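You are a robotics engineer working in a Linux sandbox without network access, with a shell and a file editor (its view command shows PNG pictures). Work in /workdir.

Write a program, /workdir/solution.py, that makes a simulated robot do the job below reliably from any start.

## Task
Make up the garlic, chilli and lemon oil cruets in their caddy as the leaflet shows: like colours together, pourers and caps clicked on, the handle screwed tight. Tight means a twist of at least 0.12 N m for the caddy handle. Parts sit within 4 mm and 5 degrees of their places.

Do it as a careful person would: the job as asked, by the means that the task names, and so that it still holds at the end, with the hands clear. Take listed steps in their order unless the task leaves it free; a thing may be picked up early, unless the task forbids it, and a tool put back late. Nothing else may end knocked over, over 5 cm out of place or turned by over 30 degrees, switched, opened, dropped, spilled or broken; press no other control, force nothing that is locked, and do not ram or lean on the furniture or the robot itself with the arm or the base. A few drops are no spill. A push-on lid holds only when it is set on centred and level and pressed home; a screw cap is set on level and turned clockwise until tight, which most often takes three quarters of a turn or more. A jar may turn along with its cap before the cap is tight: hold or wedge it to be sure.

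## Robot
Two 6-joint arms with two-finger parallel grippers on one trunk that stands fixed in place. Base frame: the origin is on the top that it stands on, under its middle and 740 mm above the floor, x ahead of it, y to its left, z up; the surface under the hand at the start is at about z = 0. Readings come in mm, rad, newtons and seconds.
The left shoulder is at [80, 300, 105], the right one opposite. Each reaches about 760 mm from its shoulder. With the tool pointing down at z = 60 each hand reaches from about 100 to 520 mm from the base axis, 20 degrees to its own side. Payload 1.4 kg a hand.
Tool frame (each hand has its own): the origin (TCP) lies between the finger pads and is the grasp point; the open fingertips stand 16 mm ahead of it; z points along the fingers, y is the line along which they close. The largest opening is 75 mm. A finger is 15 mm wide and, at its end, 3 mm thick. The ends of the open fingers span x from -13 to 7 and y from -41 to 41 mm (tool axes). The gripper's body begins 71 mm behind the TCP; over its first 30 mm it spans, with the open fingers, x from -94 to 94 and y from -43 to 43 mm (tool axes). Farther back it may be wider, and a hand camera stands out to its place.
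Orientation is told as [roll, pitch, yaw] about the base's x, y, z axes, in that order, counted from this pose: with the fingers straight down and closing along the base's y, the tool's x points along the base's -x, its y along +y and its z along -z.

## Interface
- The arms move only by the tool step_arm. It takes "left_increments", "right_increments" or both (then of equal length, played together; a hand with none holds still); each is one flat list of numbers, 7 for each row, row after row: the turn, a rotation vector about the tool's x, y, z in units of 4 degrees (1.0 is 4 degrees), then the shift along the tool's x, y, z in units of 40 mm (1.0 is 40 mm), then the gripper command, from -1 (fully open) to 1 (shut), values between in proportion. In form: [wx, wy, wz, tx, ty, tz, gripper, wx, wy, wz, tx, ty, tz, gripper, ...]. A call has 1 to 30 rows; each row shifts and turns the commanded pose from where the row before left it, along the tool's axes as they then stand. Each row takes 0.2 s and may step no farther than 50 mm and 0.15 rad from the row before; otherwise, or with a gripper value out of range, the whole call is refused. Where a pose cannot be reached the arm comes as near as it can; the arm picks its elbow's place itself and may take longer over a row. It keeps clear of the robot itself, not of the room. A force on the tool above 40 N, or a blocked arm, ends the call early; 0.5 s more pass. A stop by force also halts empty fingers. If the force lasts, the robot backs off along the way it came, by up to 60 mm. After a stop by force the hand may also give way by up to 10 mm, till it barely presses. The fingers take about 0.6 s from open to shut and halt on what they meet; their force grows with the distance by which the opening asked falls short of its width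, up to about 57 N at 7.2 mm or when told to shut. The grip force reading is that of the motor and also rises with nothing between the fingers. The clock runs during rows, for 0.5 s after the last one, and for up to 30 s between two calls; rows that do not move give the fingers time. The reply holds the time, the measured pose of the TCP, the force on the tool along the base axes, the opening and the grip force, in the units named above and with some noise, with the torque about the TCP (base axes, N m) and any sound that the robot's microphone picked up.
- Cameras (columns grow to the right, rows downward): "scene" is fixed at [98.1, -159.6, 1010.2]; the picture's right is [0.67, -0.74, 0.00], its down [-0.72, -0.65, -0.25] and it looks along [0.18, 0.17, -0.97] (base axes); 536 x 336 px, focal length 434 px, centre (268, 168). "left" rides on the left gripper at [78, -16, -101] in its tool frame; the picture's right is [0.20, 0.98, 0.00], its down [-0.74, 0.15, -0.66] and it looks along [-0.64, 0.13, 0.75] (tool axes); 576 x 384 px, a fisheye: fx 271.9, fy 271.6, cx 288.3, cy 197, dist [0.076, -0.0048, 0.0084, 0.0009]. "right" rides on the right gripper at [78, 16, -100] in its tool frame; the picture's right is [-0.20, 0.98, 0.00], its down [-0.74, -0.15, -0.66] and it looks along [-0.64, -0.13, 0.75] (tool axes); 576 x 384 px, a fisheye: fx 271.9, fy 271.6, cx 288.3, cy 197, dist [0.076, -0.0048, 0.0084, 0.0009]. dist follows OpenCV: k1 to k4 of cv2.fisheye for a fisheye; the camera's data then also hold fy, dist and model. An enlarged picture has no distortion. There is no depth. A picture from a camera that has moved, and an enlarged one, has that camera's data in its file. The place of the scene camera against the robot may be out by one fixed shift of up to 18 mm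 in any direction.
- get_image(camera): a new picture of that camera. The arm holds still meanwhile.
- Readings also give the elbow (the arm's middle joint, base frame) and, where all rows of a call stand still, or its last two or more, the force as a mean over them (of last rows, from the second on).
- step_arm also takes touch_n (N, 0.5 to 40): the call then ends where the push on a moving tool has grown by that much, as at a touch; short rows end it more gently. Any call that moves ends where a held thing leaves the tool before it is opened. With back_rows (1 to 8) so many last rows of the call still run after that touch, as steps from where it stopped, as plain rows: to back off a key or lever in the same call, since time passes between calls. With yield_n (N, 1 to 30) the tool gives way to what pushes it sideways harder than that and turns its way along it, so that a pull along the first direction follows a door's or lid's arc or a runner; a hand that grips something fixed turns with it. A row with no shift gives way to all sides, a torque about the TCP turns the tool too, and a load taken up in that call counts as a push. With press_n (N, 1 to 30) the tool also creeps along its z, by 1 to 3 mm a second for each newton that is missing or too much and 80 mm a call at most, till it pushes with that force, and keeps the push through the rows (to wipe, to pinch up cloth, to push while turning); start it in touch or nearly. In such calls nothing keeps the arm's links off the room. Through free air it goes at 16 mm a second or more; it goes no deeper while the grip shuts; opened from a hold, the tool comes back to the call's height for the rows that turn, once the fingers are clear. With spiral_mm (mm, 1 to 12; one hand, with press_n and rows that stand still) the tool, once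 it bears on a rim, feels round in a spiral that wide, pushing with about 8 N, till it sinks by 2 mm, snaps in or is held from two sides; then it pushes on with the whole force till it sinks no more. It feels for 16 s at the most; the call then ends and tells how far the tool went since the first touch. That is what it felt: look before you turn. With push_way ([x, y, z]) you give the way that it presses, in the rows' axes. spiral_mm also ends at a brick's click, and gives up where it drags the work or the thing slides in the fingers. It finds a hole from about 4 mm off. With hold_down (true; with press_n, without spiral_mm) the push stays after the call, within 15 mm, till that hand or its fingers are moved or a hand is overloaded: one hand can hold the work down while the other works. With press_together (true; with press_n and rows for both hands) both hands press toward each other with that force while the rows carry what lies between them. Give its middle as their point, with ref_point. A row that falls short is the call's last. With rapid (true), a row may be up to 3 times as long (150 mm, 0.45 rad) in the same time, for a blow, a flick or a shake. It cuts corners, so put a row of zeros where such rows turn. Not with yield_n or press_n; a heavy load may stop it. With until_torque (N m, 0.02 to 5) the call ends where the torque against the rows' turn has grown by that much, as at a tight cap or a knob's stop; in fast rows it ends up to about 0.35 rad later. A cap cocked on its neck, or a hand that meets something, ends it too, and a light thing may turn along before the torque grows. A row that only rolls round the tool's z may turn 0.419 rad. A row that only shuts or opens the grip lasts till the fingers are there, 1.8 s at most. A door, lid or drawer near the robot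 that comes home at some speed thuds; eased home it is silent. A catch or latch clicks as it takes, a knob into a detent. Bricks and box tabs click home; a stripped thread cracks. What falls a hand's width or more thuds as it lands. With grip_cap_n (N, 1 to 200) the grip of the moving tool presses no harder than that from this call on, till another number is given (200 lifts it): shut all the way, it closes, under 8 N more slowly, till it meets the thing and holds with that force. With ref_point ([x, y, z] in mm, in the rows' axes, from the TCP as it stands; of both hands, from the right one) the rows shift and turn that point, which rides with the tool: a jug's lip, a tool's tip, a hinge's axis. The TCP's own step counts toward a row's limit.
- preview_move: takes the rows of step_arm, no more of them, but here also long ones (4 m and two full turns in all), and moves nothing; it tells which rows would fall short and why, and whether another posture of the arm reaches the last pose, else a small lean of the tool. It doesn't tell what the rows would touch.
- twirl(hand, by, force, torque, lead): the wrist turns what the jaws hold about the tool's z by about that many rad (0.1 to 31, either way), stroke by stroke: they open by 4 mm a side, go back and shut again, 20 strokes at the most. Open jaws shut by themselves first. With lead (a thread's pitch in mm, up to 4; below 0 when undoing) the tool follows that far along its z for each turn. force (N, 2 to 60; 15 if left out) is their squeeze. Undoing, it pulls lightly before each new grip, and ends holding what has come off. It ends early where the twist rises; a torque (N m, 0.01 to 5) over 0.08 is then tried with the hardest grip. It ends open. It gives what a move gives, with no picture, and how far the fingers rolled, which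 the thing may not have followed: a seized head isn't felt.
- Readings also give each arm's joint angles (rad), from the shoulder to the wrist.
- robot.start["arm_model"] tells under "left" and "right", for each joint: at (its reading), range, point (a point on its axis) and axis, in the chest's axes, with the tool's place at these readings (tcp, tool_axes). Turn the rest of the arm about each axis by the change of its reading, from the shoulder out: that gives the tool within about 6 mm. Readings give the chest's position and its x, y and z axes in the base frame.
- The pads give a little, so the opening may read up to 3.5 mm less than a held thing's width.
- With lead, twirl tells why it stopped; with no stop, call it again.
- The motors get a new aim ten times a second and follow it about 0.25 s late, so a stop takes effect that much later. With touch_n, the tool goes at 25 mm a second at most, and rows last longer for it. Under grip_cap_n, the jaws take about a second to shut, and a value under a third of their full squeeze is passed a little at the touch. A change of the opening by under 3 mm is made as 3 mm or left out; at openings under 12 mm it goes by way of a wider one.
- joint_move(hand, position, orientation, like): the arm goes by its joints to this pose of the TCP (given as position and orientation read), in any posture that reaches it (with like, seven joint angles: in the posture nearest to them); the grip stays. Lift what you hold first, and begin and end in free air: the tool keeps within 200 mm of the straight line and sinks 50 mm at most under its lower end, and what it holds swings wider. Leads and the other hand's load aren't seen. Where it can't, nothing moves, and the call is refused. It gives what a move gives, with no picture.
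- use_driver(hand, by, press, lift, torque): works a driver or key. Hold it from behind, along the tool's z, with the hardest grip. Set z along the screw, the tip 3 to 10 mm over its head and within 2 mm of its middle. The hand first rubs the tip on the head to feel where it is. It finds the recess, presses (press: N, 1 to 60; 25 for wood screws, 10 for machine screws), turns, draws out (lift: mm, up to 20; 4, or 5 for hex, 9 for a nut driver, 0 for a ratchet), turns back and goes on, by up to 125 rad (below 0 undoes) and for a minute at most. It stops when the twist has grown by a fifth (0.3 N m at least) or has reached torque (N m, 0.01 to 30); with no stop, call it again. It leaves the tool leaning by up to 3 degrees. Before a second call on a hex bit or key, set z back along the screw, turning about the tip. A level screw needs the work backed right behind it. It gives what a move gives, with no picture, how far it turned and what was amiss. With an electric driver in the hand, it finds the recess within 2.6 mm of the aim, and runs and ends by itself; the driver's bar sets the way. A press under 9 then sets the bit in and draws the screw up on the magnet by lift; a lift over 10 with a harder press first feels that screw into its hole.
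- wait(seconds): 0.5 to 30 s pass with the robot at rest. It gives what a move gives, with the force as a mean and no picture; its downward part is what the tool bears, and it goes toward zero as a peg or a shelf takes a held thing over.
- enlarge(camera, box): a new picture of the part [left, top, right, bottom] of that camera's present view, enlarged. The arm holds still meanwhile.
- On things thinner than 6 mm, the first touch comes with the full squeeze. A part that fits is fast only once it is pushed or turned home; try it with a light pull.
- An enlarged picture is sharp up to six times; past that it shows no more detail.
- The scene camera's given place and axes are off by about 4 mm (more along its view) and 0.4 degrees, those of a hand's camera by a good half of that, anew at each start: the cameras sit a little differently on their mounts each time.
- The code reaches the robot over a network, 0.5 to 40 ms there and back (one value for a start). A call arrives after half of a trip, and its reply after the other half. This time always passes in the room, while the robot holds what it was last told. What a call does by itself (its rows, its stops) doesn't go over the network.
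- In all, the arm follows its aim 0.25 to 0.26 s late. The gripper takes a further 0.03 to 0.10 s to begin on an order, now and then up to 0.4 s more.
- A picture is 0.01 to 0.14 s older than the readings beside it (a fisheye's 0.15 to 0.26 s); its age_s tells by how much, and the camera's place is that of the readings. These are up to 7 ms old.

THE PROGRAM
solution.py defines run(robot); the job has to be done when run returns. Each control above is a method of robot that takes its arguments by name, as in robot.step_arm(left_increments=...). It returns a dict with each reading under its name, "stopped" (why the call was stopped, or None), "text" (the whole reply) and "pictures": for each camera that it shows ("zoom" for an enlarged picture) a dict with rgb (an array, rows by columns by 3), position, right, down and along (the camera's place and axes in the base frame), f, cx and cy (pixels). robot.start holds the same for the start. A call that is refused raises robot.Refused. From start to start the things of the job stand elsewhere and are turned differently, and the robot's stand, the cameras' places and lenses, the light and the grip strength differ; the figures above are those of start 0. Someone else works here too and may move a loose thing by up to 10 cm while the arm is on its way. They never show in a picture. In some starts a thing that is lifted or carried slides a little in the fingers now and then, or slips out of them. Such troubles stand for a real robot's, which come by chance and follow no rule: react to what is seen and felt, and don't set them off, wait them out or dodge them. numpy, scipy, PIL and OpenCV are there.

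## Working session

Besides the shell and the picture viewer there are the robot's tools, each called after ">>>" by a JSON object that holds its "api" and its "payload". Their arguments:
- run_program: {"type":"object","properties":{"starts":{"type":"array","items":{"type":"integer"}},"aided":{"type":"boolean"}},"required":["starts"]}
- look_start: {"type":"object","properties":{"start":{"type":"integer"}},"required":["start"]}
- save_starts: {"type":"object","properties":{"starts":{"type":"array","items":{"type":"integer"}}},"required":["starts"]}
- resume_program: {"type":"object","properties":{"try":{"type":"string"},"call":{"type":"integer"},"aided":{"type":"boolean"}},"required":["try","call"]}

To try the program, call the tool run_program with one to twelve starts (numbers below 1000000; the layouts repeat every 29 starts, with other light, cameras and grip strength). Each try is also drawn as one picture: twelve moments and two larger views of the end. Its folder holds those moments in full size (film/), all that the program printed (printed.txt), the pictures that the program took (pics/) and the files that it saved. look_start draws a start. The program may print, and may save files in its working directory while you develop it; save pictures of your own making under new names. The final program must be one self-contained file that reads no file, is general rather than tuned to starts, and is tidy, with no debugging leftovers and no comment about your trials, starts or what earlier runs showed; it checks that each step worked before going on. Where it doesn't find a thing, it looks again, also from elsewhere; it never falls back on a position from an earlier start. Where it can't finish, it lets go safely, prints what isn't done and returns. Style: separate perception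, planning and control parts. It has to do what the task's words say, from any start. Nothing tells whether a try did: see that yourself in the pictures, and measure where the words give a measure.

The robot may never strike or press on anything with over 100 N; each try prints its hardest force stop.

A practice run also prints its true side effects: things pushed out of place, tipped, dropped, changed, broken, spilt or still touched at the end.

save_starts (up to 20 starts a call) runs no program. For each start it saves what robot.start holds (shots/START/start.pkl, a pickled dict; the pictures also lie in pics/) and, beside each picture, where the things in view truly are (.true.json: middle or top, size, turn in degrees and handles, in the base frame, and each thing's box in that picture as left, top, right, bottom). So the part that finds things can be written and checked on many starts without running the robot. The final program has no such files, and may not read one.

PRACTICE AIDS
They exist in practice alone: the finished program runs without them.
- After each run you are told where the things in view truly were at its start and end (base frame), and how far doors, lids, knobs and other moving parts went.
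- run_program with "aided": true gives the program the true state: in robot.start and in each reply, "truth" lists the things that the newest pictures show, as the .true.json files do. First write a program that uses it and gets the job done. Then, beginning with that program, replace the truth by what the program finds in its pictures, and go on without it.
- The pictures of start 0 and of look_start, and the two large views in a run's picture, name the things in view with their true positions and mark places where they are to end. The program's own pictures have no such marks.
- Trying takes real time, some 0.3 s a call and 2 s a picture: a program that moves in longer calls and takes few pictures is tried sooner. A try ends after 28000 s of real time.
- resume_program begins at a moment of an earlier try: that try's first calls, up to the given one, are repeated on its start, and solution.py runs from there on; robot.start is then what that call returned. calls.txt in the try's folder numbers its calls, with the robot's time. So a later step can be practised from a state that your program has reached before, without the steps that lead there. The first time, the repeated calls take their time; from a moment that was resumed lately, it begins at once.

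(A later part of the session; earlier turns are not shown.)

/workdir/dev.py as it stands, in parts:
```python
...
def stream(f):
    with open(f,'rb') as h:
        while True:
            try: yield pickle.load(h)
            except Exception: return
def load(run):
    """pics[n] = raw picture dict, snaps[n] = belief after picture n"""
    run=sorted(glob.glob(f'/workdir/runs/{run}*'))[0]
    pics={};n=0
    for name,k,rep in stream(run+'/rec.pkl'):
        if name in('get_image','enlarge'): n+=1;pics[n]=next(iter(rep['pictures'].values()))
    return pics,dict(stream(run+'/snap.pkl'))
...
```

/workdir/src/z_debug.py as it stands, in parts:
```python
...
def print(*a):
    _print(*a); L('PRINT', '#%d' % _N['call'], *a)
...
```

```bash
cd /workdir && cat src/e_plan.py
```

```text
# ======================================================================
# Planning: room for the arm
# ======================================================================

def finger_points():
    """Points on one finger, closed to the middle, as (x, y, z, radius)."""
    rows = []
    for z in (16, 11, 5, -2, -10, -19, -29, -40, -50, -60):
        back = -8 - 0.9 * (16 - z)
        thick = np.interp(-z, [-15, 12, 24, 60], [3, 7.7, 12.4, 27])
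        rows += [(x, y, z, 0) for x in np.linspace(back, 6.5, 2 + int((6.5 - back) / 12))
                 for y in (0, thick)]
    return np.array(rows)


FINGER_POINTS = finger_points()
HAND_BALLS = np.array(
    [(x, y, -72, 13) for x in (-80, -60, -40, -20, 0) for y in (-52, -31, -10, 10, 31, 52)]
    + [(x, y, -60, 8) for x in (-90, -78) for y in (-38, -25, -12, 0, 12, 25, 38)]
    + [(-44, 0, z, 36) for z in (-105, -135, -165)] + [(x, 0, -122, 13) for x in (5, 25, 45, 62)])
CAMERA_BALL = np.array([85, 18, -110, 24])
HAND_BOXES = [(-8, (8, 32), -12, 20), (-30, (30, 50), -60, -12), (-40, (48, 58), -90, -55),
              (-44, (30, 30), -205, -90), (50, (55, 36), -140, -82)]
UPPER_ARM_RADIUS = 48.0
WALL = 660.0


def hand_balls(side, opening):
    """The hand in its tool's frame, as balls."""
    finger = FINGER_POINTS + [0, opening / 2, 0, 0]
    return np.vstack([finger, finger * [1, -1, 1, 1], HAND_BALLS,
                      CAMERA_BALL * [1, -1 if side == "left" else 1, 1, 1]])


def part_balls(kind, where):
    """A part with this pose, as balls along its axis."""
    rows = []
    for radius, foot, top in BULK[kind]:
        for z in np.linspace(foot, top, 2 + int((top - foot) / 12)):
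            rows += [(*apply(where, radius * level(k * math.pi / 4) + UP * z), 0) for k in range(8)]
    return np.array(rows)


def moved(balls, by):
    return np.column_stack([apply(by, balls[:, :3]), balls[:, 3]])


def link_balls(points):
    """The arm from its shoulder to its wrist, as balls; points are its joints."""
    shares = np.linspace(0, 1, 6)[:, None]
    middles = np.vstack([a + shares * (b - a) for a, b in zip(points[1:4], points[2:5])])
    return np.column_stack([middles, np.repeat([45, 45, 40], 6)])


def gap_to_line(balls, a, b):
    """How far the balls stay from the stretch between two points."""
    shares = np.clip((balls[:, :3] - a) @ (b - a) / norm(b - a) ** 2, 0, 1)[:, None]
    return (np.linalg.norm(balls[:, :3] - a - shares * (b - a), axis=1) - balls[:, 3]).min()


class Obstacles:
    """Upright boxes with rounded corners, each in a frame of its own."""

    def __init__(self):
        self.frames, self.sizes = np.zeros((0, 4, 4)), np.zeros((0, 5))

    def add(self, where, radius, foot, top, half=(0, 0)):
        self.frames = np.concatenate([self.frames, inverse(where)[None]])
        self.sizes = np.vstack([self.sizes, [*half, radius, foot, top]])

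    def add_part(self, part):
        if part.kind == "tray":
            for k in range(4):
                half = np.abs(level((k + 1) * math.pi / 2)[:2]) * (TRAY_HALF - 2)
                middle = level(k * math.pi / 2) * [*TRAY_HALF - 2, 0]
                self.add(part.pose @ pose(middle), 1, -10, TRAY_RIM, half)
            return
        for radius, foot, top in BULK[part.kind]:
            self.add(part.pose, radius, foot, top)

    def add_feet(self, belief):
        """The foot of each arm, and the room over its plate that the robot keeps clear of."""
        for tool in belief.tools.values():
            foot = tool.kinematics.base * [1, 1, 0]
            self.add(pose(foot), 56, 0, 170)
            self.add(pose(foot), 9, 0, 76, (34, 100))

    def gaps(self, balls):
        """How far each ball stays from the nearest obstacle."""
        local = balls[:, :3] @ self.frames[:, :3, :3].transpose(0, 2, 1) + self.frames[:, None, :3, 3]
        sizes = self.sizes[:, None]
        out = np.maximum(np.abs(local[..., :2]) - sizes[..., :2], 0)
        beside = np.hypot(out[..., 0], out[..., 1]) - sizes[..., 2]
        above = np.maximum(sizes[..., 3] - local[..., 2], local[..., 2] - sizes[..., 4])
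        apart = np.where((beside > 0) & (above > 0), np.hypot(beside, above),
                         np.maximum(beside, above))
        return apart.min(axis=0) - balls[:, 3]


def parking_joints(kinematics):
    """A posture high up and out of the way on the arm's own side."""
    azimuth = 0.45 * np.sign(kinematics.base[1])
    place = kinematics.base * [1, 1, 0] + 190 * level(azimuth) + UP * 300
    return kinematics.solve(pose(place, tool_rotation(azimuth, 50 * DEG)))


class Room:
    """What one arm has to keep clear of, and how much room it has in a posture.

    With alone, the other arm is taken to be parked, wherever it is now.
    """

    JOINT_MARGIN = 2.5 * DEG

    def __init__(self, belief, side, without=(), alone=False):
        self.belief, self.tool = belief, belief.tools[side]
        self.kinematics = self.tool.kinematics
        self.things, self.feet, self.rim = Obstacles(), Obstacles(), Obstacles()
        self.feet.add_feet(belief)
        self.rim.add_part(belief.tray)
        self.add_fixtures()
        other = belief.tools[other_side(side)]
        self.add_arm(other.kinematics, parking_joints(other.kinematics) if alone else other.joints)
        for part in belief.found_parts():
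            if part not in without and part.root is not self.tool:
                self.things.add_part(part)
        held = belief.held_by(self.tool)
        self.load = np.zeros((0, 4)) if held is None else part_balls(held.kind, held.local)

    def add_fixtures(self):
        """The table, the camera's pole, the wall, and what stands behind and beyond the tray."""
        add, tray = self.things.add, self.belief.tray
        add(pose(), 5000, -500, -2)
        add(pose(), 55, 0, 1000)
        add(pose([WALL + 100, 0, 0]), 0, 0, 1000, (100, 2000))
        if tray.known:
            x, y, _ = tray.middle
            add(tray.pose, 0, -10, TRAY_FLOOR - 2, TRAY_HALF)
            add(pose([x + 345, y - 75, 0], rot([0, 0.3, 0])), 0, -100, 340, (191, 250))
            add(pose([400, y - 600, 0]), 0, 0, 70, (500, 300))
        else:
            add(pose([620, -280, 0], rot([0, 0.3, 0])), 0, -100, 340, (191, 400))

    def add_arm(self, kinematics, joints):
        tool, points, _ = kinematics.chain(joints)
        for a, b in zip([points[0] * [1, 1, 0], *points[1:4]], points[1:5]):
            self.things.add(pose(a, rot_onto(UP, unit(b - a))), 60, -40, norm(b - a) + 40)
        for x, half, foot, top in HAND_BOXES:
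            self.things.add(tool @ pose([x, 0, 0]), 10, foot, top, half)

    def cover_unknown(self, top):
        """Takes the whole table to be filled up to this height."""
        self.things.add(pose([600, 0, 0]), 0, -100, top, (460, 900))

    def joints(self, tool):
        """The true joint angles for a tool pose, and their least margin; None if out of reach."""
        joints = self.kinematics.solve(tool)
        if joints is None:
            return None, -1.0
        margin = self.margin(joints)
        return (joints if margin > self.JOINT_MARGIN else None), margin

    def tilted(self, tool, step):
        """The posture for a tool pose, tilted outward as far as the wrist needs it, or None."""
        axis = np.cross(level(heading_of(tool[:3, 3] - self.kinematics.base)), UP)
        postures = (self.joints(turned(tool, axis * tilt, tool[:3, 3]))[0]
                    for tilt in np.arange(0, 61 * DEG, step))
        return next((joints for joints in postures if joints is not None), None)

    def margin(self, joints):
        """How far the joints are from their limits; only a close call is reckoned in full."""
        low, high = self.kinematics.limits.T
        for rounds in (0, 1):
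            read = self.tool.joints_to_read(joints, rounds)
            margin = min((read - low).min(), (high - read).min(), read[2] - 28 * DEG)
            if not -2 * DEG < margin < 10 * DEG:
                break
        return margin

    def gap(self, joints, opening, loaded=True):
        """The least gap between the arm, with what it holds, and anything else."""
        tool, points, _ = self.kinematics.chain(joints)
        hand = hand_balls(self.tool.side, opening)
        if loaded:
            hand = np.vstack([hand, self.load])
        hand = moved(hand, tool)
        return min(self.things.gaps(np.vstack([hand, link_balls(points)])).min(),
                   self.feet.gaps(hand).min(), gap_to_line(hand, *points[1:3]) - UPPER_ARM_RADIUS,
                   self.tool.gap_to(joints, self.tool.barred))

    def pinches_rim(self, tool, width):
        """Whether the fingers would meet the tray's rim as they close to this width."""
        tips = FINGER_POINTS[FINGER_POINTS[:, 2] > 0]
        swept = [(tips + [0, width / 2 + out, 0, 0]) * [1, way, 1, 1]
                 for out in (0, 2.5, 5) for way in (1, -1)]
        return self.rim.gaps(moved(np.vstack(swept), tool)).min() < 1.5

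    def sight_gap(self, tool, target, spare):
        """How widely the camera's line of sight passes things, but for its last stretch."""
        eye = apply(tool, self.tool.camera.local[:3, 3])
        steps = np.arange(spare, max(norm(eye - target), spare + 1), 8.0)[:, None]
        line = target + steps * unit(eye - target)
        return self.things.gaps(np.column_stack([line, np.zeros(len(line))])).min()

    # ---- paths

    def leg_is_free(self, a, b, opening, needed):
        """Whether the straight way between two postures keeps the gap that needed asks for."""
        share = 0.0
        length = np.abs(b - a) @ JOINT_LEVERS + 1
        while share < 1:
            joints = a + share * (b - a)
            gap = self.gap(joints, opening)
            spare = gap - needed(joints)
            if spare < 0:
                return False
            share += max(spare, 12) / length
        return True

    def path(self, goal, opening):
        """Postures that lead from the present one to goal, as roomily as can be; None if none do."""
        ways = [(14, 0, self.raised), (10, 40, self.raised), (6, 90, self.raised),
                (6, 90, self.roomier)]
        return next(filter(None, (self.route(goal, opening, *way) for way in ways)), None)

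    def route(self, goal, opening, margin, grace, stops_near):
        """A way to goal whose gaps widen to the margin, from so far beyond its ends on."""
        start = self.tool.joints
        ends = [(self.kinematics.chain(q)[0][:3, 3], self.gap(q, opening)) for q in (start, goal)]

        def needed(joints):
            here = self.kinematics.chain(joints)[0][:3, 3]
            return min(margin, *(gap - 1.5 + 0.12 * max(0, norm(here - end) - grace)
                                 for end, gap in ends))

        def length(route):
            return sum(np.abs(b - a) @ [5, 4, 3, 2, 1.5, 1] for a, b in zip(route[:-1], route[1:]))

        ways_out, ways_in = ([None, *stops_near(end, opening, needed)] for end in (start, goal))
        routes = [[q for q in (start, a, middle, b, goal) if q is not None]
                  for middle in (None, parking_joints(self.kinematics))
                  for a in ways_out for b in ways_in]
        known = {}
        for route in sorted(routes, key=length):
            legs = list(zip(route[:-1], route[1:]))
            if any(known.get((id(a), id(b))) is False for a, b in legs):
                continue
            for a, b in legs[::2] + legs[1::2]:
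                if (id(a), id(b)) not in known:
                    known[id(a), id(b)] = self.leg_is_free(a, b, opening, needed)
                if not known[id(a), id(b)]:
                    break
            else:
                return route[1:]
        return None

    def roomier(self, joints, opening, needed):
        """The roomiest of many postures, drawn at random, that a free way leads to from here."""
        draw = np.random.default_rng(0).normal
        near = [joints + draw(size=6) * reach / JOINT_LEVERS for reach in np.linspace(20, 150, 600)]
        near = sorted((q for q in near if self.margin(q) > self.JOINT_MARGIN),
                      key=lambda q: -self.gap(q, opening))
        return itertools.islice(
            (q for q in near if self.leg_is_free(joints, q, opening, needed)), 12)

    def raised(self, start, opening, needed):
        """Free postures above this one."""
        tool = self.kinematics.chain(start)[0]
        outward = level(heading_of(tool[:3, 3] - self.kinematics.base))
        postures = (self.tilted(shifted(tool, UP * rise - outward * back), 10 * DEG)
                    for rise in (35, 75, 120, 180, 240) for back in (0, 70))
        return [q for q in postures if q is not None and self.gap(q, opening) > needed(q)]


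# ======================================================================
# Planning: grasps and views
# ======================================================================

# A way to hold a part: the tool's pose in the part's frame, the part's width there,
# and the turns of that pose about the part's axis that are worth a try.
Hold = namedtuple("Hold", "cost grasp width turns")
# A way to take a part: the arm, the hold's pose and width, the opening to come with,
# the least gap allowed on the way, how high above the part the hand first stops to
# look, the rests on the table that the part may be brought to (None if it goes to
# its seat), and the tool's pose over that place.
Pick = namedtuple("Pick", "cost side grasp width opening gap rise rests end",
                  defaults=(None, None))
# A pose on the table in which a part may be left, and the cost of going on from there.
Rest = namedtuple("Rest", "cost pose")
# A way to put a part down: the tool's poses from the end back to where it comes from.
Placing = namedtuple("Placing", "cost way")
LEAST_GAP = 3.0
HOVER = 14.0


@contextmanager
def supposing(part, where):
    """Lets a part rest in this pose for the time being."""
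    before = part.parent, part.local
    part.parent, part.local = None, where
    try:
        yield
    finally:
        part.parent, part.local = before


def grasp_at(height, tilt, reach):
    """The tool's pose on a part: tilted from its axis, the tips reaching so far past the axis."""
    rotation = tool_rotation(0, tilt)
    return pose(UP * height - rotation @ [-1, 0, FINGERTIP - reach], rotation)


def usual_grasp(kind, tilt, reach):
    """The grasp that is as low on a part as it may be when the part is put in its place."""
    grasp = grasp_at(0, tilt, reach)
    tips = apply(grasp, [(-5.6, 0, FINGERTIP), (5.6, 0, FINGERTIP)])
    return shifted(grasp, UP * (HANDLING[kind].lowest - tips[:, 2].min()))


def reach_for_depth(tilt, depth):
    """The reach with which a fingertip's leading corner lies so deep beyond a part's axis."""
    return (depth - 5.6 * abs(math.cos(tilt))) / max(abs(math.sin(tilt)), 0.4)


def downward_in(where):
    """The heading, in a part's own frame, of the side that faces down."""
    return heading_of(-where[2, :3])
< truncated lines 330-391 >
...et, 38), 10, -10)
            for extra, opening in openings:
                crowding = self.crowding_cost(room, tools, opening, least, limit - cost - extra)
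                if crowding is not None:
                    limit = cost + extra + crowding
                    best = limit, index, opening
        return best

    # ---- putting down

    def ways_to_seat(self, room, part, grasp):
        """The handle comes in sideways between two cruets, the other parts from above."""
        handling, seat = HANDLING[part.kind], self.belief.seat_pose(part)
        top = UP * (handling.clear + HOVER)
        tracks = [[0 * top, top / 3, 2 * top / 3, top]]
        if part.kind == "handle":
            gaps = [seat[:3, :3] @ -unit(ring_place(colour) * [1, 1, 0]) for colour in COLOURS]
            tracks = [[0 * top, top, top + 50 * gap, top + 105 * gap] for gap in gaps]
            tracks = [track for track in tracks if room.things.gaps(
                part_balls(part.kind, shifted(seat, track[-1]))).min() > 8]
        for track, heading in itertools.product(tracks, self.HEADINGS):
            yield (0, [shifted(seat @ spun(heading) @ grasp, shift) for shift in track],
                   apply(seat, UP * handling.entry))

    def ways_to_rest(self, part, grasp, rests):
        """A squat part may be let go leaning, where the hand could not stand it upright."""
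        most = HANDLING[part.kind].rights
        for rest in rests:
            lying, floor = lean_of(rest.pose) > 25 * DEG, lowest_of(part.kind, rest.pose)
            fingers_down = downward_in(rest.pose) - heading_of(grasp[:3, 2]) if lying else 0
            for share in (0,) if lying or not most else (0, -0.4, 0.4, -0.7, 0.7, -1, 1):
                lean = pose(rotation=rot(grasp[:3, 1] * share * most))
                for turn in self.HEADINGS + fingers_down:
                    end = set_on(part.kind, rest.pose @ spun(turn) @ lean, floor)
                    if (end @ grasp)[2, 2] < -0.3:
                        yield (rest.cost + 2 * share ** 2,
                               [shifted(end @ grasp, UP * up) for up in (0, 20, 45)], end[:3, 3])

    def placing(self, room, part, grasp, width, rests, limit=math.inf):
        """The best way to bring a part in this grasp to one of the rests, or else its seat."""
        options = list(self.ways_to_seat(room, part, grasp) if rests is None
                       else self.ways_to_rest(part, grasp, rests))
        best = self.station(room, options, [(0, width + 10)], LEAST_GAP, limit)
        return best and Placing(best[0], options[best[1]][1])

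    def clutter(self, part):
        """What a part left on the table has to stay clear of; the handle may lie across a rim."""
        things, rims = Obstacles(), part.kind != "handle"
        if rims:
            things.add(pose(self.belief.cruet_tray), CRUET_TRAY_RADIUS, 0, TRAY_RIM)
        things.add_feet(self.belief)
        for other in self.belief.found_parts():
            if other is not part and (rims or other.kind != "tray"):
                things.add_part(other)
        return things

    def free_spots(self, part, count):
        """Some clear spots between the middles of the trays, the roomiest and handiest first."""
        belief, chosen = self.belief, []
        x, y = np.meshgrid(np.arange(130, 481, 10.0),
                           np.arange(belief.tray.middle[1] - 60, belief.cruet_tray[1], 10))
        spots = np.column_stack([x.ravel(), y.ravel(), np.zeros(x.size)])
        spots[:, 2] = belief.floor_heights(spots)
        gaps = self.clutter(part).gaps(np.column_stack([spots + UP * 4, np.zeros(len(spots))]))
        merits = (np.minimum(gaps, 80) - 0.03 * np.linalg.norm(spots - part.middle, axis=1)
                  - 0.5 * np.maximum(0, np.abs(spots[:, 0] - 265) - 75))
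        merits[gaps < width_of(part.kind) / 2 + 14] = -math.inf
        while len(chosen) < count and merits.max() > -math.inf:
            chosen.append(spots[merits.argmax()])
            merits[np.linalg.norm(spots - chosen[-1], axis=1) < 45] = -math.inf
        return chosen

    def lying_poses(self, part):
        """Poses of the part on its side, at free spots and turned every way."""
        things = self.clutter(part)
        poses = (lying_pose(part.kind, spot, heading)
                 for spot in self.free_spots(part, 6) for heading in self.HEADINGS[::2])
        return [where for where in poses if things.gaps(part_balls(part.kind, where)).min() > 7]

    def useful_rests(self, part, poses, onward_rests, count):
        """The first few of the poses from which the part can be taken on."""
        rests = []
        for where in poses:
            with supposing(part, where):
                onward = self.pick(part, onward_rests)
            if onward:
                rests.append(Rest(onward.cost, where))
            if len(rests) == count:
                break
        return [rest._replace(cost=rest.cost - min(r.cost for r in rests)) for rest in rests]

    def any_rests(self, part):
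        """Rests for a held part that cannot be brought to where it was meant to go."""
        rests = []
        if part.kind != "handle":
            rests += [Rest(0, pose(spot)) for spot in self.free_spots(part, 5)]
        if part.kind != "cruet" or not part.upright:
            rests += [Rest(6, where) for where in self.lying_poses(part)]
        return rests

    @staticmethod
    def stroke(room, tool, axis):
        """How far the hand can swing about the handle: counter-clockwise, and clockwise."""
        ends, opening = [], HANDLING["handle"].width + 12
        for way in (1, -1):
            angle = 0.0
            while angle < 80 * DEG:
                joints, margin = room.joints(turned(tool, UP * way * (angle + 4 * DEG), axis))
                if margin < 5 * DEG or room.gap(joints, opening, False) < 5:
                    break
                angle += 4 * DEG
            ends.append(angle)
        return ends

    # ---- picking up

    def holds(self, part, to_lay):
        """Holds that suit the way the part rests; there are more if it is only to be laid down."""
        kind, width, lean = part.kind, HANDLING[part.kind].width, lean_of(part.pose)
        if part.upright:
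            best_tilt = (10 if HANDLING[kind].push else 20) * DEG
            for tilt in self.TILTS:
                yield Hold(4 * (tilt - best_tilt) ** 2, usual_grasp(kind, tilt, 7), width,
                           self.HEADINGS)
            return
        for (cost, depth), way in itertools.product(self.DEPTHS, (1, -1)):
            turns = downward_in(part.pose) + (way < 0) * math.pi + self.ROLLS
            if lean > 160 * DEG:
                turns = self.HEADINGS
            for tilt in way * self.STEEP_TILTS[np.abs(self.STEEP_TILTS - lean) < 55 * DEG]:
                grasp = usual_grasp(kind, tilt, reach_for_depth(tilt, depth))
                yield Hold(cost, grasp, width, turns)
                if kind == "cap":
                    yield Hold(cost + 1.5, shifted(grasp, UP * 4), width, turns)
            for (extra, height, across), pitch in itertools.product(OTHER_HOLDS[kind] * to_lay,
                                                                    self.PITCHES):
                tilt = way * min(lean + pitch, 150 * DEG)
                grasp = grasp_at(height, tilt, reach_for_depth(tilt, depth))
                yield Hold(cost + extra, grasp, across, turns)
        if to_lay and kind == "cap":
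            yield from self.holds_by_ends(part)

    def holds_by_ends(self, part):
        """Holds of a lying cap by its ends; some are askew or off its axis, to keep off a rim."""
        for skew, off, (cost, depth), way in itertools.product(
                self.SKEWS, (0, 3.5, -3.5), self.DEPTHS, (1, -1)):
            grasp = (pose(head_of(part.kind), rot([way * math.pi / 2, 0, 0]))
                     @ grasp_at(0, math.pi / 2, depth) @ pose([off, 0, 0], rot(UP * skew)))
            width = height_of(part.kind) + 10 * abs(skew)
            yield Hold(1 + cost + 5 * abs(skew) + 0.2 * abs(off), grasp, width,
                       downward_in(part.pose) + self.PITCHES)

    def picking(self, room, part, hold, gap, limit):
        """The best way for one arm to come at a part for this hold, or None."""
        height = hold.grasp[2, 3]
        rise = max(45.0, height_of(part.kind) - height + 30) if part.upright else 45.0
        grasps = [spun(turn) @ hold.grasp for turn in hold.turns]
        grasps = [grasp for grasp in grasps if not room.pinches_rim(part.pose @ grasp, hold.width)]
        options = [(0 if part.upright else 4 * (part.pose @ grasp)[2, 1] ** 2,
                    [shifted(part.pose @ grasp, UP * up) for up in (0, 10, 25, rise)],
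                    apply(part.pose, UP * height)) for grasp in grasps]
        snug = hold.width + 5 * (part.kind == "infuser")
        best = self.station(room, options, [(0, snug + 16), (0.5, snug + 11), (1.5, snug + 7)],
                            gap, limit)
        return best and Pick(best[0], room.tool.side, grasps[best[1]], hold.width, best[2], gap, rise)

    def pick(self, part, rests, gap=LEAST_GAP):
        """The best pick after which the same hand can bring the part to a rest or its seat."""
        best, to_lay = None, bool(rests) and lean_of(rests[0].pose) > 25 * DEG
        for side in SIDES:
            room, room_after = (Room(self.belief, side, gone, alone=True) for gone in ([], [part]))
            for hold in self.holds(part, to_lay):
                limit = (best.cost if best else math.inf) - hold.cost
                pick = limit > 0 and self.picking(room, part, hold, gap, limit)
                placing = pick and self.placing(room_after, part, pick.grasp, hold.width, rests,
                                                limit - pick.cost)
                if placing:
                    best = pick._replace(cost=hold.cost + pick.cost + placing.cost, rests=rests,
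                                         end=placing.way[-1])
        return best

    def still_fits(self, part, plan):
        """Whether a pick can be made, now that more is known of where things are."""
        room, tool = Room(self.belief, plan.side), part.pose @ plan.grasp
        joints, _ = room.joints(tool)
        return (joints is not None and room.gap(joints, plan.opening) > plan.gap - 1.5
                and not room.pinches_rim(shifted(tool, 1.5 * UP), plan.width))

    def next_pick(self, part, urgent):
        """The pick that gets a part on: to its seat if it can, else to a better rest.

        A fallen part that has to be pressed home is stood up first. One that lies
        awkwardly is first laid down elsewhere. Tight gaps do only if it is urgent.
        """
        must_stand = not part.upright and HANDLING[part.kind].push > 0
        onward, pick = None, None if must_stand else self.pick(part, None)
        if must_stand or part.upright and pick is None and part.kind != "handle":
            onward = self.useful_rests(part, map(pose, self.free_spots(part, 12)), None, 4)
            pick = self.pick(part, onward)
        if pick and (part.upright or pick.cost < self.AWKWARD * (1 + part.rested)):
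            return pick
        laid = [] if part.upright else self.useful_rests(part, self.lying_poses(part), onward, 8)
        pick = self.pick(part, laid) or pick
        if pick is None and urgent:
            return self.pick(part, onward, 0) or self.pick(part, laid, 0)
        return pick

    # ---- views

    def high_postures(self, room, count):
        """Free postures, drawn at random, in which the camera looks down on the table."""
        draw, base = self.random.uniform, room.kinematics.base
        for _ in range(count):
            azimuth = draw(-1.5, 1.0) * np.sign(base[1])
            place = base * [1, 1, 0] + draw(90, 450) * level(azimuth) + UP * draw(130, 330)
            rotation = tool_rotation(azimuth, draw(5, 45) * DEG) @ rot(UP * draw(-2, 2))
            rotation = rot(level(azimuth) * draw(-0.5, 0.5)) @ rotation
            joints, _ = room.joints(pose(place, rotation))
            if joints is not None:
                yield joints, pose(place, rotation)

    def sight_worth(self, tool, tool_pose, points, best_distance):
        """How well the camera would see each point from this tool pose, from 0 to 1."""
        camera = tool_pose @ tool.camera.local
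        seen = apply(inverse(camera), points)
        uv, distance = tool.lens.project(seen), np.linalg.norm(seen, axis=1)
        inside = np.minimum(uv, tool.lens.size - uv).min(axis=1)
        steep = (camera[2, 3] - points[:, 2]) / distance
        hidden = gripper_hides(tool.opening, tool.camera.local[:3, 3],
                               apply(tool.camera.local, seen), 8)
        slanting = np.interp(steep, (0.25, 0.6, 0.85, 0.95), (0, 1, 1, 0.3))
        return (ramp(inside, 15, 45) * slanting * ~hidden * (seen[:, 2] > 0)
                * np.minimum(1, (best_distance / distance) ** 2))

    def view(self, rooms, points, weights, like=None, taken=()):
        """Arms and postures that would see most of the weighted points, best first.

        Postures near the one given as like are much preferred, and so are those that
        put the camera away from the places that are taken.
        """
        views = []
        for room in rooms:
            tool = room.tool
            for joints, tool_pose in self.high_postures(room, 500):
                worth = weights @ self.sight_worth(tool, tool_pose, points, 330)
                if like is not None:
                    worth *= math.exp(-np.abs(joints - like) @ [1.5, 1.5, 1, 1, 0.7, 0.5])
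                eye = apply(tool_pose, tool.camera.local[:3, 3])
                worth *= min((ramp(norm(eye - other), -20, 200) for other in taken), default=1)
                worth *= 1 - 0.03 * np.abs(joints - tool.joints).sum()
                views.append((worth, room, joints))
        views.sort(key=lambda view: -view[0])
        return ((room, joints) for _, room, joints in views
                if room.gap(joints, room.tool.opening) > 20)

    def close_view(self, room, sight, target, taken):
        """Free postures that see a target past all in sight, across the lines taken; best first."""
        tool, views = room.tool, []
        for joints, tool_pose in self.high_postures(room, 2500):
            line = unit(apply(tool_pose, tool.camera.local[:3, 3]) - target)
            fresh = min((1 - (line @ other) ** 2 for other in taken), default=1)
            worth = self.sight_worth(tool, tool_pose, target[None], 220)[0] * (0.05 + fresh)
            if worth > 0:
                views.append((worth * (1 - 0.03 * np.abs(joints - tool.joints).sum()),
                              joints, tool_pose))
        views.sort(key=lambda view: -view[0])
        return (joints for _, joints, tool_pose in views
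                if sight.sight_gap(tool_pose, target, 22) > 7 and room.gap(joints, tool.opening) > 20)
```

View /workdir/start0/pics/000_scene.png

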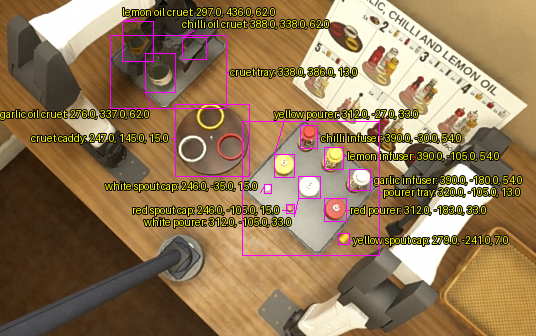

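```bash
cd /workdir && cat m_a.log | tail -3; python3 - <<'E'
import json,glob
import numpy as np
rows=[]
for s in range(29):
    T={}
    for f in glob.glob(f'shots/{s}/pics/*.true.json'):
        d=json.load(open(f))
        for t in (d if isinstance(d,list) else d.get('things',d)):
            if isinstance(t,dict): T[t['name']]=t
    l=[t for n,t in T.items() if 'leaflet' in n]
    if s==0: print(list(T), l)
    if l and 'pourer tray' in T:
        print(s,np.round(np.array(l[0].get('centre',l[0].get('top')))-T['pourer tray']['centre']),l[0].get('size'),l[0].get('turn'),l[0].get('tilt'),T['pourer tray']['centre'])
E
```

```text
6 start18 white infuser off 154 lean 95 3: rank [] m0.49 d390 (ref 0.51) | 6: rank [] m0.43 d327 (ref 0.62) | 9: rank [6] m0.57 d7 (ref 0.65) | 12: rank [0] m0.63 d0 (ref 0.63) 156s
9 start26 white infuser off 246 lean 87 3: rank [0] m0.66 d6 (ref 0.66) | 6: rank [0] m0.65 d17 (ref 0.67) | 9: rank [0] m0.66 d3 (ref 0.67) | 12: rank [0] m0.68 d1 (ref 0.68) 159s
['cruet caddy', 'garlic oil cruet', 'garlic infuser', 'chilli oil cruet', 'chilli infuser', 'lemon oil cruet', 'lemon infuser', 'white pourer', 'white spout cap', 'red pourer', 'red spout cap', 'yellow pourer', 'yellow spout cap', 'caddy handle', 'cruet tray', 'pourer tray'] []
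18 [281.  23. 120.] [420.0, 193.0, 265.0] None 0 [320.0, -205.0, 13.0]
28 [268.  32. 120.] [420.0, 193.0, 265.0] None 0 [270.0, -255.0, 13.0]
```

```bash
cd /workdir && cat src/c_belief.py
```

```text
# ======================================================================
# Perception: what is believed about the arms and the parts
# ======================================================================

class Frame:
    """An uncertain pose in the frame of its parent, or of the base if it has none."""

    size = 6

    def __init__(self, parent=None, local=None):
        self.parent, self.local = parent, np.eye(4) if local is None else local
        self.span = None

    @property
    def pose(self):
        return self.local if self.parent is None else self.parent.pose @ self.local

    @property
    def root(self):
        return self if self.parent is None else self.parent.root

    def own_rates(self):
        return adjoint(self.pose)

    def correct(self, errors):
        self.local = self.local @ motion(errors)


class Tool(Frame):
    """Where a tool truly is.

    Each joint is off its reading by an offset, a share of its angle, a sag under
    the arm's weight, and a drift that changes as the arm moves. The postures in
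    which the arm has been found to get no farther are barred.
    """

    size = 24
    SIGMAS = DEG * np.array([2, 2, 2, 2, 2, 2,
                             0.7, 0.7, 0.7, 0.7, 0.7, 0.7,
                             0, 0.25, 0.9, 0.9, 0.9, 0.9,
                             0.15, 0.2, 0.25, 0.3, 0.3, 0.3])
    DRIFT_ANGLE = 1.0
    REST = np.array([0, 0.2, 1.5, 1.2, math.pi / 2, 0])

    def __init__(self, start, side):
        super().__init__()
        self.side, self.kinematics = side, Kinematics(start, side)
        self.errors, self.suspect, self.barred = np.zeros(self.size), [], []
        self.opening = start[side + "_width"]
        self.set_reading(read_pose(start, side))
        self.lens = Picture(start["pictures"][side], None)
        self.camera = Frame(self, inverse(self.reading) @ self.lens.given_pose)

    def error_terms(self, q):
        return np.hstack([np.eye(6), np.diag(q - self.REST),
                          np.diag(self.kinematics.weight_torques(q)), np.eye(6)])

    def set_reading(self, reading):
        self.reading, self.read_joints = reading, self.kinematics.solve(reading)
        self.terms = self.error_terms(self.read_joints)
        self.correct(0)

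    def correct(self, errors):
        self.errors = self.errors + errors
        self.joints = self.read_joints + self.terms @ self.errors
        self.local = self.kinematics.chain(self.joints)[0]

    def own_rates(self):
        return self.kinematics.joint_twists(self.joints) @ self.terms

    @staticmethod
    def gap_to(joints, postures):
        """About how far, in mm, a posture stays from the neighbourhood of each of these."""
        return min((np.abs(joints - each) @ JOINT_LEVERS - 80 for each in postures),
                   default=math.inf)

    def note_failure(self):
        """A posture in which a pick has failed is suspect at first, and barred the next time."""
        again = self.gap_to(self.joints, self.suspect) < 0
        (self.barred if again else self.suspect).append(self.joints)

    def joints_to_read(self, joints, rounds=3):
        """What the joints read when they truly stand at these angles."""
        read = joints - (self.joints - self.read_joints)
        for _ in range(rounds):
            read = joints - self.error_terms(read) @ self.errors
        return read

    def pose_to_read(self, tool):
        """What the tool reads when it truly has this pose."""
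        joints = self.kinematics.solve(tool)
        return None if joints is None else self.kinematics.chain(self.joints_to_read(joints))[0]


class Part(Frame):
    """A thing on the table.

    It is known from its first sight on, found while it is not lost, and disturbed
    once it has been lost. It is fast once it has clicked or caught its thread. While
    it is held, grip is its width between the fingers; rested counts how often it has
    been put down on the table, and lost_at lists where it has been lost since it was
    last held. It waits if the others of its kind are to go first.
    """

    def __init__(self, kind, colour=PLAIN):
        super().__init__()
        self.kind, self.colour = kind, colour
        self.name = f"{COLOURS.get(colour, '')} {kind}".strip()
        self.known = self.found = self.disturbed = self.fast = self.seated = self.waits = False
        self.grip, self.rested, self.lost_at = None, 0, []

    @property
    def middle(self):
        return apply(self.pose, UP * height_of(self.kind) / 2)

    @property
    def top(self):
        """The height that it reaches to, or would on a tray if it is not found."""
        if not self.found:
            return TRAY_FLOOR + height_of(self.kind)
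        return self.middle[2] + height_of(self.kind) / 2

    @property
    def located(self):
        """Whether it is found, and so is all that it sits on."""
        return self.found and getattr(self.parent, "located", True)

    @property
    def held(self):
        return isinstance(self.parent, Tool)

    @property
    def upright(self):
        return lean_of(self.pose) < 25 * DEG


class Belief:
    """A Kalman filter over the errors of both arms, their cameras and all parts."""

    MOUNT_SIGMAS = np.array([2, 2, 3, 0.25 * DEG, 0.25 * DEG, 0.25 * DEG])

    def __init__(self, start):
        self.tools = {side: Tool(start, side) for side in SIDES}
        self.parts = {(kind, colour): Part(kind, colour) for colour in COLOURS
                      for kind in ("cruet", "infuser", "pourer", "cap", "infuser stand")}
        self.parts.update({(kind, PLAIN): Part(kind)
                           for kind in ("caddy", "handle", "handle stand", "tray")})
        self.caddy, self.tray = self.part("caddy"), self.part("tray")
        self.cruet_tray = None
        self.frames = [*self.tools.values(), *(tool.camera for tool in self.tools.values()),
                       *self.parts.values()]
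        self.size = 0
        for frame in self.frames:
            frame.span = slice(self.size, self.size + frame.size)
            self.size += frame.size
        self.covariance = np.zeros((self.size, self.size))
        for tool in self.tools.values():
            self.covariance[tool.span, tool.span] = np.diag(tool.SIGMAS ** 2)
            self.covariance[tool.camera.span, tool.camera.span] = np.diag(self.MOUNT_SIGMAS ** 2)

    def part(self, kind, colour=PLAIN):
        return self.parts.get((kind, colour)) or self.parts.get((kind, PLAIN))

    def found_parts(self):
        return [part for part in self.parts.values() if part.located]

    def held_by(self, tool):
        return next((part for part in self.parts.values() if part.parent is tool), None)

    def seat_of(self, part):
        """What a part belongs on, and the pose it belongs in, in that thing's frame."""
        handling = HANDLING[part.kind]
        place = ring_place(part.colour) if part.kind == "cruet" else UP * handling.seat
        return self.part(handling.support, part.colour), pose(place)

    def seat_pose(self, part):
        support, local = self.seat_of(part)
        return support.pose @ local

    def floor_heights(self, points):
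        """The height of the top that a loose thing would rest on at each point."""
        heights = np.zeros(len(points))
        if self.tray.known:
            local = apply(inverse(self.tray.pose), points)
            heights[np.all(np.abs(local[:, :2]) < TRAY_HALF, axis=1)] = TRAY_FLOOR
            heights[np.hypot(*(points - self.cruet_tray)[:, :2].T) < 125] = TRAY_FLOOR
        return heights

    def rates(self, frame):
        """The twist (base frame) that each error of the belief gives a frame."""
        if frame is None:
            return np.zeros((6, self.size))
        rates = self.rates(frame.parent)
        rates[:, frame.span] += frame.own_rates()
        return rates

    def relation(self, frame, to):
        """A frame's pose in another, and the twist (own frame) that each error gives it there."""
        local = frame.pose if to is None else inverse(to.pose) @ frame.pose
        return local, adjoint(inverse(frame.pose)) @ (self.rates(frame) - self.rates(to))

    def spread(self, rates):
        return rates @ self.covariance @ rates.T

    def doubt_of(self, rates, point, axes=3):
        """The widest sigma, along the first so many axes, of a point that moves at these rates."""
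        return math.sqrt(np.linalg.eigvalsh(self.spread(adjoint(pose(-point))[:axes] @ rates)).max())

    def doubt_of_reach(self, tool, joints, part):
        """How far the lasting errors of an arm may put its tool off a part, in a posture."""
        rates = -self.rates(part)
        terms = tool.error_terms(joints)
        terms[:, -6:] = 0
        rates[:, tool.span] += tool.kinematics.joint_twists(joints) @ terms
        return self.doubt_of(rates, tool.kinematics.chain(joints)[0][:3, 3])

    def doubt_of_fit(self, part):
        """How far, sideways, a part's foot may be from where it is believed over its seat."""
        rates = self.rates(part) - self.rates(self.seat_of(part)[0])
        return self.doubt_of(rates, part.pose[:3, 3], 2)

    def learn(self, rates, information, pull):
        """Takes in a measurement of the twist that these rates give."""
        shared = self.covariance @ rates.T
        gain = shared @ np.linalg.inv(np.eye(len(pull)) + information @ rates @ shared)
        self.covariance -= gain @ information @ shared.T
        self.covariance = (self.covariance + self.covariance.T) / 2
        errors = gain @ pull
        for frame in self.frames:
            frame.correct(errors[frame.span])

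    def take_reading(self, side, reading):
        tool = self.tools[side]
        before = tool.read_joints
        tool.set_reading(reading)
        self.let_drift(tool, np.abs(tool.read_joints - before).sum())

    def let_drift(self, tool, angle):
        """The arm's drift changes as it does over so much motion of its joints."""
        keep = math.exp(-angle / tool.DRIFT_ANGLE)
        drift = slice(tool.span.stop - 6, tool.span.stop)
        self.covariance[drift] *= keep
        self.covariance[:, drift] *= keep
        self.covariance[drift, drift] += np.diag(tool.SIGMAS[-6:] ** 2) * (1 - keep ** 2)
        tool.correct(np.r_[np.zeros(18), (keep - 1) * tool.errors[-6:]])

    def doubt_arm(self, tool):
        """Allows that the arm's errors have been misjudged."""
        self.covariance[tool.span, tool.span] += np.diag((0.15 * tool.SIGMAS) ** 2)

    def put(self, part, parent, local):
        """Forgets where a part was, and takes it to be just here."""
        part.parent, part.local = parent, local
        self.covariance[part.span] = 0
        self.covariance[:, part.span] = 0

    def loosen(self, frame, shift, turn, about=None):
        """Adds doubt (mm, degrees) along the axes of the pose about, or else its own."""
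        carry = np.eye(6) if about is None else adjoint(inverse(frame.pose) @ about)
        sigmas = np.r_[np.ones(3) * shift, np.ones(3) * turn * DEG]
        self.covariance[frame.span, frame.span] += carry @ np.diag(sigmas ** 2) @ carry.T

    def attach(self, part, parent):
        """From now on the part moves with this parent."""
        local, rates = self.relation(part, parent)
        change = np.eye(self.size)
        change[part.span] = rates
        self.covariance = change @ self.covariance @ change.T
        part.parent, part.local = parent, local

    def put_beside(self, part, where, anchor):
        """Takes a part to have this pose, as surely as the anchor has its own."""
        self.put(part, anchor, inverse(anchor.pose) @ where)
        self.attach(part, None)
        part.known = part.found = True

    def require(self, part, to, wanted, shift, turn, axes=None):
        """Takes in that the part has the wanted pose in the frame to, give or take so much."""
        local, rates = self.relation(part, to)
        carry = np.eye(6) if axes is None else adjoint(inverse(axes) @ local)
        sigmas = np.r_[np.ones(3) * shift, np.ones(3) * turn * DEG]
        information = carry.T @ np.diag(sigmas ** -2.0) @ carry
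        self.learn(rates, information, information @ twist_of(inverse(local) @ wanted))

    def grasp(self, part, tool):
        """The fingers have closed on the part: it lies midway between them and goes with them."""
        self.attach(part, tool)
        part.lost_at.clear()
        axis = part.local[:3, 2]
        nearest = part.local[:3, 3] + axis * (axis @ (UP * 8 - part.local[:3, 3]))
        squared = rot_vector(rot_onto(axis, unit(axis * [1, 0, 1])))
        if abs(axis[1]) > 0.7:
            nearest = apply(part.local, UP * height_of(part.kind) / 2)
            squared = rot_vector(rot_onto(axis, unit(axis * [0, 1, 0])))
        wanted = shifted(turned(part.local, squared, nearest), nearest * [0, -1, 0])
        turn = max(2, norm(squared) / DEG)
        self.loosen(part, (0.3, 3, 0.3), (turn, 0.7, turn), tool.pose @ pose(UP * 8))
        self.require(part, tool, wanted, (1e3, 0.25, 1e3), (0.7, 1e3, 0.7), pose(nearest))
        self.let_drift(tool, 0.3)

    def resting_pose(self, part):
        """The pose in which a part would rest on the top under it."""
        under = (part.pose[:3, 3] if part.upright else part.middle) * [1, 1, 0]
        under[2] = self.floor_heights(under[None])[0]
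        if part.upright:
            return pose(under)
        return lying_pose(part.kind, under, heading_of(part.pose[:3, 2]))

    def let_go(self, part):
        """The part has been left on the table, where it settles."""
        part.rested += 1
        self.put(part, None, self.resting_pose(part))
        self.loosen(part, (3, 3, 0.5), (0.2, 0.2, 0 if part.upright else 8), pose(part.middle))

    def rest_on_floor(self, part):
        """Takes in that a loose part rests on the top under it, if it nearly does."""
        local, resting = part.pose, self.resting_pose(part)
        if (abs(lowest_of(part.kind, local) - lowest_of(part.kind, resting)) < 4
                and abs(lean_of(local) - lean_of(resting)) < 10 * DEG
                and not 100 < norm((part.middle - self.cruet_tray)[:2]) < CRUET_TRAY_RADIUS):
            squared = rot_vector(rot_onto(local[:3, 2], resting[:3, 2]))
            wanted = set_on(part.kind, turned(local, squared, part.middle),
                            lowest_of(part.kind, resting))
            self.require(part, None, wanted, (1e3, 1e3, 0.5), (1, 1, 1e3), pose(part.middle))

    def place_trays(self):
        """Places the trays and the stands by the parts that stand on them."""
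        for part in self.parts.values():
            if part.kind.endswith("stand"):
                standing = self.part(part.kind.split()[0], part.colour)
                self.put_beside(part, standing.pose, standing)
        self.cruet_tray = np.mean([part.middle * [1, 1, 0] for part in self.parts.values()
                                   if part.kind in ("cruet", "handle")], axis=0)
        row = np.array([self.part("infuser", colour).middle for colour in COLOURS])
        pourers = np.mean([self.part("pourer", colour).middle for colour in COLOURS], axis=0)
        back = np.cross(np.linalg.svd(row - row.mean(axis=0))[2][0], UP)
        heading = heading_of(back * (back @ (row.mean(axis=0) - pourers)))
        middle = row.mean(axis=0) * [1, 1, 0] - STAND_ROW * level(heading)
        self.put_beside(self.tray, pose(middle, rot(UP * heading)), self.part("infuser", RED))
        self.loosen(self.tray, (1.5, 1.5, 0), (0, 0, 0.7))
```

```bash
cd /workdir && cat > t71.py <<'E'
from dev import *
for run in sorted(glob.glob('runs/03[79]*')+glob.glob('runs/02*')+glob.glob('runs/01*')):
    T={}
    for i,(n,k,rep) in enumerate(stream(run+'/rec.pkl')):
        for t in rep.get('truth') or []:
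            if isinstance(t,dict): T.setdefault(t['name'],t)
        if i>120 or (i>2 and not T): break
    l=[t for n,t in T.items() if 'leaflet' in n]
    if l and 'pourer tray' in T: print(run,np.round(np.array(l[0]['centre'])-T['pourer tray']['centre']),l[0].get('size'),T['pourer tray']['centre'], l[0]['centre'])
E
timeout 300 python3 t71.py; sed -n 328,393p src/e_plan.py
```

```text
runs/010_start1 [285. -42. 120.] [420.0, 193.0, 265.0] [320.0, -105.0, 13.0] [605.0, -147.0, 133.0]
runs/011_start1 [285. -42. 120.] [420.0, 193.0, 265.0] [320.0, -105.0, 13.0] [605.0, -147.0, 133.0]
runs/012_start1 [285. -42. 120.] [420.0, 193.0, 265.0] [320.0, -105.0, 13.0] [605.0, -147.0, 133.0]
runs/013_start1 [285. -42. 120.] [420.0, 193.0, 265.0] [320.0, -105.0, 13.0] [605.0, -147.0, 133.0]
runs/014_start1 [285. -42. 120.] [420.0, 193.0, 265.0] [320.0, -105.0, 13.0] [605.0, -147.0, 133.0]
runs/015_start1 [285. -42. 120.] [420.0, 193.0, 265.0] [320.0, -105.0, 13.0] [605.0, -147.0, 133.0]
runs/016_start1 [285. -42. 120.] [420.0, 193.0, 265.0] [320.0, -105.0, 13.0] [605.0, -147.0, 133.0]
runs/017_start1 [285. -42. 120.] [420.0, 193.0, 265.0] [320.0, -105.0, 13.0] [605.0, -147.0, 133.0]
runs/018_start1 [285. -42. 120.] [420.0, 193.0, 265.0] [320.0, -105.0, 13.0] [605.0, -147.0, 133.0]
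runs/019_start1 [285. -42. 120.] [420.0, 193.0, 265.0] [320.0, -105.0, 13.0] [605.0, -147.0, 133.0]
runs/023_start2 [273. -10. 120.] [420.0, 193.0, 265.0] [270.0, -155.0, 13.0] [543.0, -165.0, 133.0]
runs/023_start22 [276.  53. 120.] [420.0, 193.0, 265.0] [317.0, -418.0, 13.0] [593.0, -365.0, 133.0]
runs/023_start30 [285. -42. 120.] [420.0, 193.0, 265.0] [320.0, -105.0, 13.0] [605.0, -147.0, 133.0]
runs/023_start5 [287. -24. 120.] [420.0, 193.0, 265.0] [320.0, -155.0, 13.0] [607.0, -179.0, 133.0]
runs/024_start2 [273. -10. 120.] [420.0, 193.0, 265.0] [270.0, -155.0, 13.0] [543.0, -165.0, 133.0]
runs/024_start22 [276.  53. 120.] [420.0, 193.0, 265.0] [317.0, -418.0, 13.0] [593.0, -365.0, 133.0]
runs/024_start28 [268.  32. 120.] [420.0, 193.0, 265.0] [270.0, -255.0, 13.0] [538.0, -223.0, 133.0]
runs/024_start30 [285. -42. 120.] [420.0, 193.0, 265.0] [320.0, -105.0, 13.0] [605.0, -147.0, 133.0]
runs/024_start5 [287. -24. 120.] [420.0, 193.0, 265.0] [320.0, -155.0, 13.0] [607.0, -179.0, 133.0]
runs/024_start9 [265. -86. 120.] [420.0, 193.0, 265.0] [320.0, -105.0, 13.0] [585.0, -191.0, 133.0]
runs/025_start3 [263. -87. 120.] [420.0, 193.0, 265.0] [320.0, -105.0, 13.0] [583.0, -192.0, 133.0]
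runs/025_start6 [262. -77. 120.] [420.0, 193.0, 265.0] [320.0, -105.0, 13.0] [582.0, -182.0, 133.0]
runs/026_start3 [263. -87. 120.] [420.0, 193.0, 265.0] [320.0, -105.0, 13.0] [583.0, -192.0, 133.0]
runs/026_start6 [262. -77. 120.] [420.0, 193.0, 265.0] [320.0, -105.0, 13.0] [582.0, -182.0, 133.0]
runs/027_start3 [263. -87. 120.] [420.0, 193.0, 265.0] [320.0, -105.0, 13.0] [583.0, -192.0, 133.0]
runs/029_start139 [264. -23. 120.] [420.0, 193.0, 265.0] [270.0, -155.0, 13.0] [534.0, -178.0, 133.0]
runs/037_start16 [268. -16. 120.] [420.0, 193.0, 265.0] [270.0, -105.0, 13.0] [538.0, -121.0, 133.0]
runs/037_start17 [266.   3. 120.] [420.0, 193.0, 265.0] [318.0, -110.0, 13.0] [584.0, -107.0, 133.0]
runs/037_start18 [281.  23. 120.] [420.0, 193.0, 265.0] [320.0, -205.0, 13.0] [601.0, -182.0, 133.0]
runs/037_start19 [279.  -8. 120.] [420.0, 193.0, 265.0] [318.0, -101.0, 13.0] [597.0, -109.0, 133.0]
runs/039_start16 [268. -16. 120.] [420.0, 193.0, 265.0] [270.0, -105.0, 13.0] [538.0, -121.0, 133.0]
runs/039_start17 [266.   3. 120.] [420.0, 193.0, 265.0] [318.0, -110.0, 13.0] [584.0, -107.0, 133.0]
runs/039_start18 [281.  23. 120.] [420.0, 193.0, 265.0] [320.0, -205.0, 13.0] [601.0, -182.0, 133.0]
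runs/039_start24 [288. -32. 120.] [420.0, 193.0, 265.0] [320.0, -105.0, 13.0] [608.0, -137.0, 133.0]
runs/039_start26 [264.  17. 120.] [420.0, 193.0, 265.0] [270.0, -205.0, 13.0] [534.0, -188.0, 133.0]
    """The heading, in a part's own frame, of the side that faces down."""
    return heading_of(-where[2, :3])


def spun(angle):
    return pose(rotation=rot(UP * angle))


class Planner:
    """Chooses arms, grasps, places to put things and places to look from."""

    HEADINGS = np.arange(0, 360, 15) * DEG
    TILTS = np.array([20, 25, 15, 30, 10, 35, 40, 45, 50, 0, -10, -20]) * DEG
    STEEP_TILTS = np.array([55, 50, 45, 60, 65, 40, 30, 20, 10]) * DEG
    PITCHES = np.array([0, 15, -15, 30, -30, 45, -45]) * DEG
    DEPTHS = [(0, 8), (0.2, 6), (1.4, 3.5), (4, 2)]
    ROLLS = np.array([0, 20, -20, 40, -40]) * DEG
    SKEWS = np.array([0, 8, -8, 16, -16]) * DEG
    AWKWARD = 9.0

    def __init__(self, belief):
        self.belief = belief
        self.random = np.random.default_rng(0)

    @staticmethod
    def posture_cost(room, tools):
        """How awkward the tool poses are for the arm; None if one is out of reach."""
        cost = 0.0
        for tool in tools:
            joints, margin = room.joints(tool)
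            if joints is None:
                return None
            cost = max(cost, 3 * ramp(margin, 14 * DEG, 2 * DEG) ** 2
                       + 0.25 * (joints[4] - math.pi / 2) ** 2 + 0.08 * joints[5] ** 2)
        return cost

    @staticmethod
    def crowding_cost(room, tools, opening, least, limit):
        """The cost of coming near things at these poses; None if too near or beyond limit."""
        cost = 0.0
        for tool in tools:
            gap = room.gap(room.kinematics.solve(tool), opening, False) if limit > 0 else -math.inf
            cost = max(cost, 0.15 * max(0, 7.5 - gap) ** 2)
            if gap < least or cost >= limit:
                return None
        return cost

    def station(self, room, options, openings, least, limit):
        """The cheapest of the options (cost, tool poses, point to see) with one of the openings.

        Each opening comes with its cost. Gives (cost, index, opening), or None if
        none costs less than limit.
        """
        ranked = []
        for index, (cost, tools, _) in enumerate(options):
            awkward = self.posture_cost(room, tools) if cost < limit else None
            if awkward is not None:
                ranked.append((cost + awkward, index))
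        best = None
        for cost, index in sorted(ranked):
            if cost >= limit:
                break
            _, tools, target = options[index]
            cost += 1.5 * ramp(room.sight_gap(tools[0], target, 38), 10, -10)
            for extra, opening in openings:
                crowding = self.crowding_cost(room, tools, opening, least, limit - cost - extra)
```

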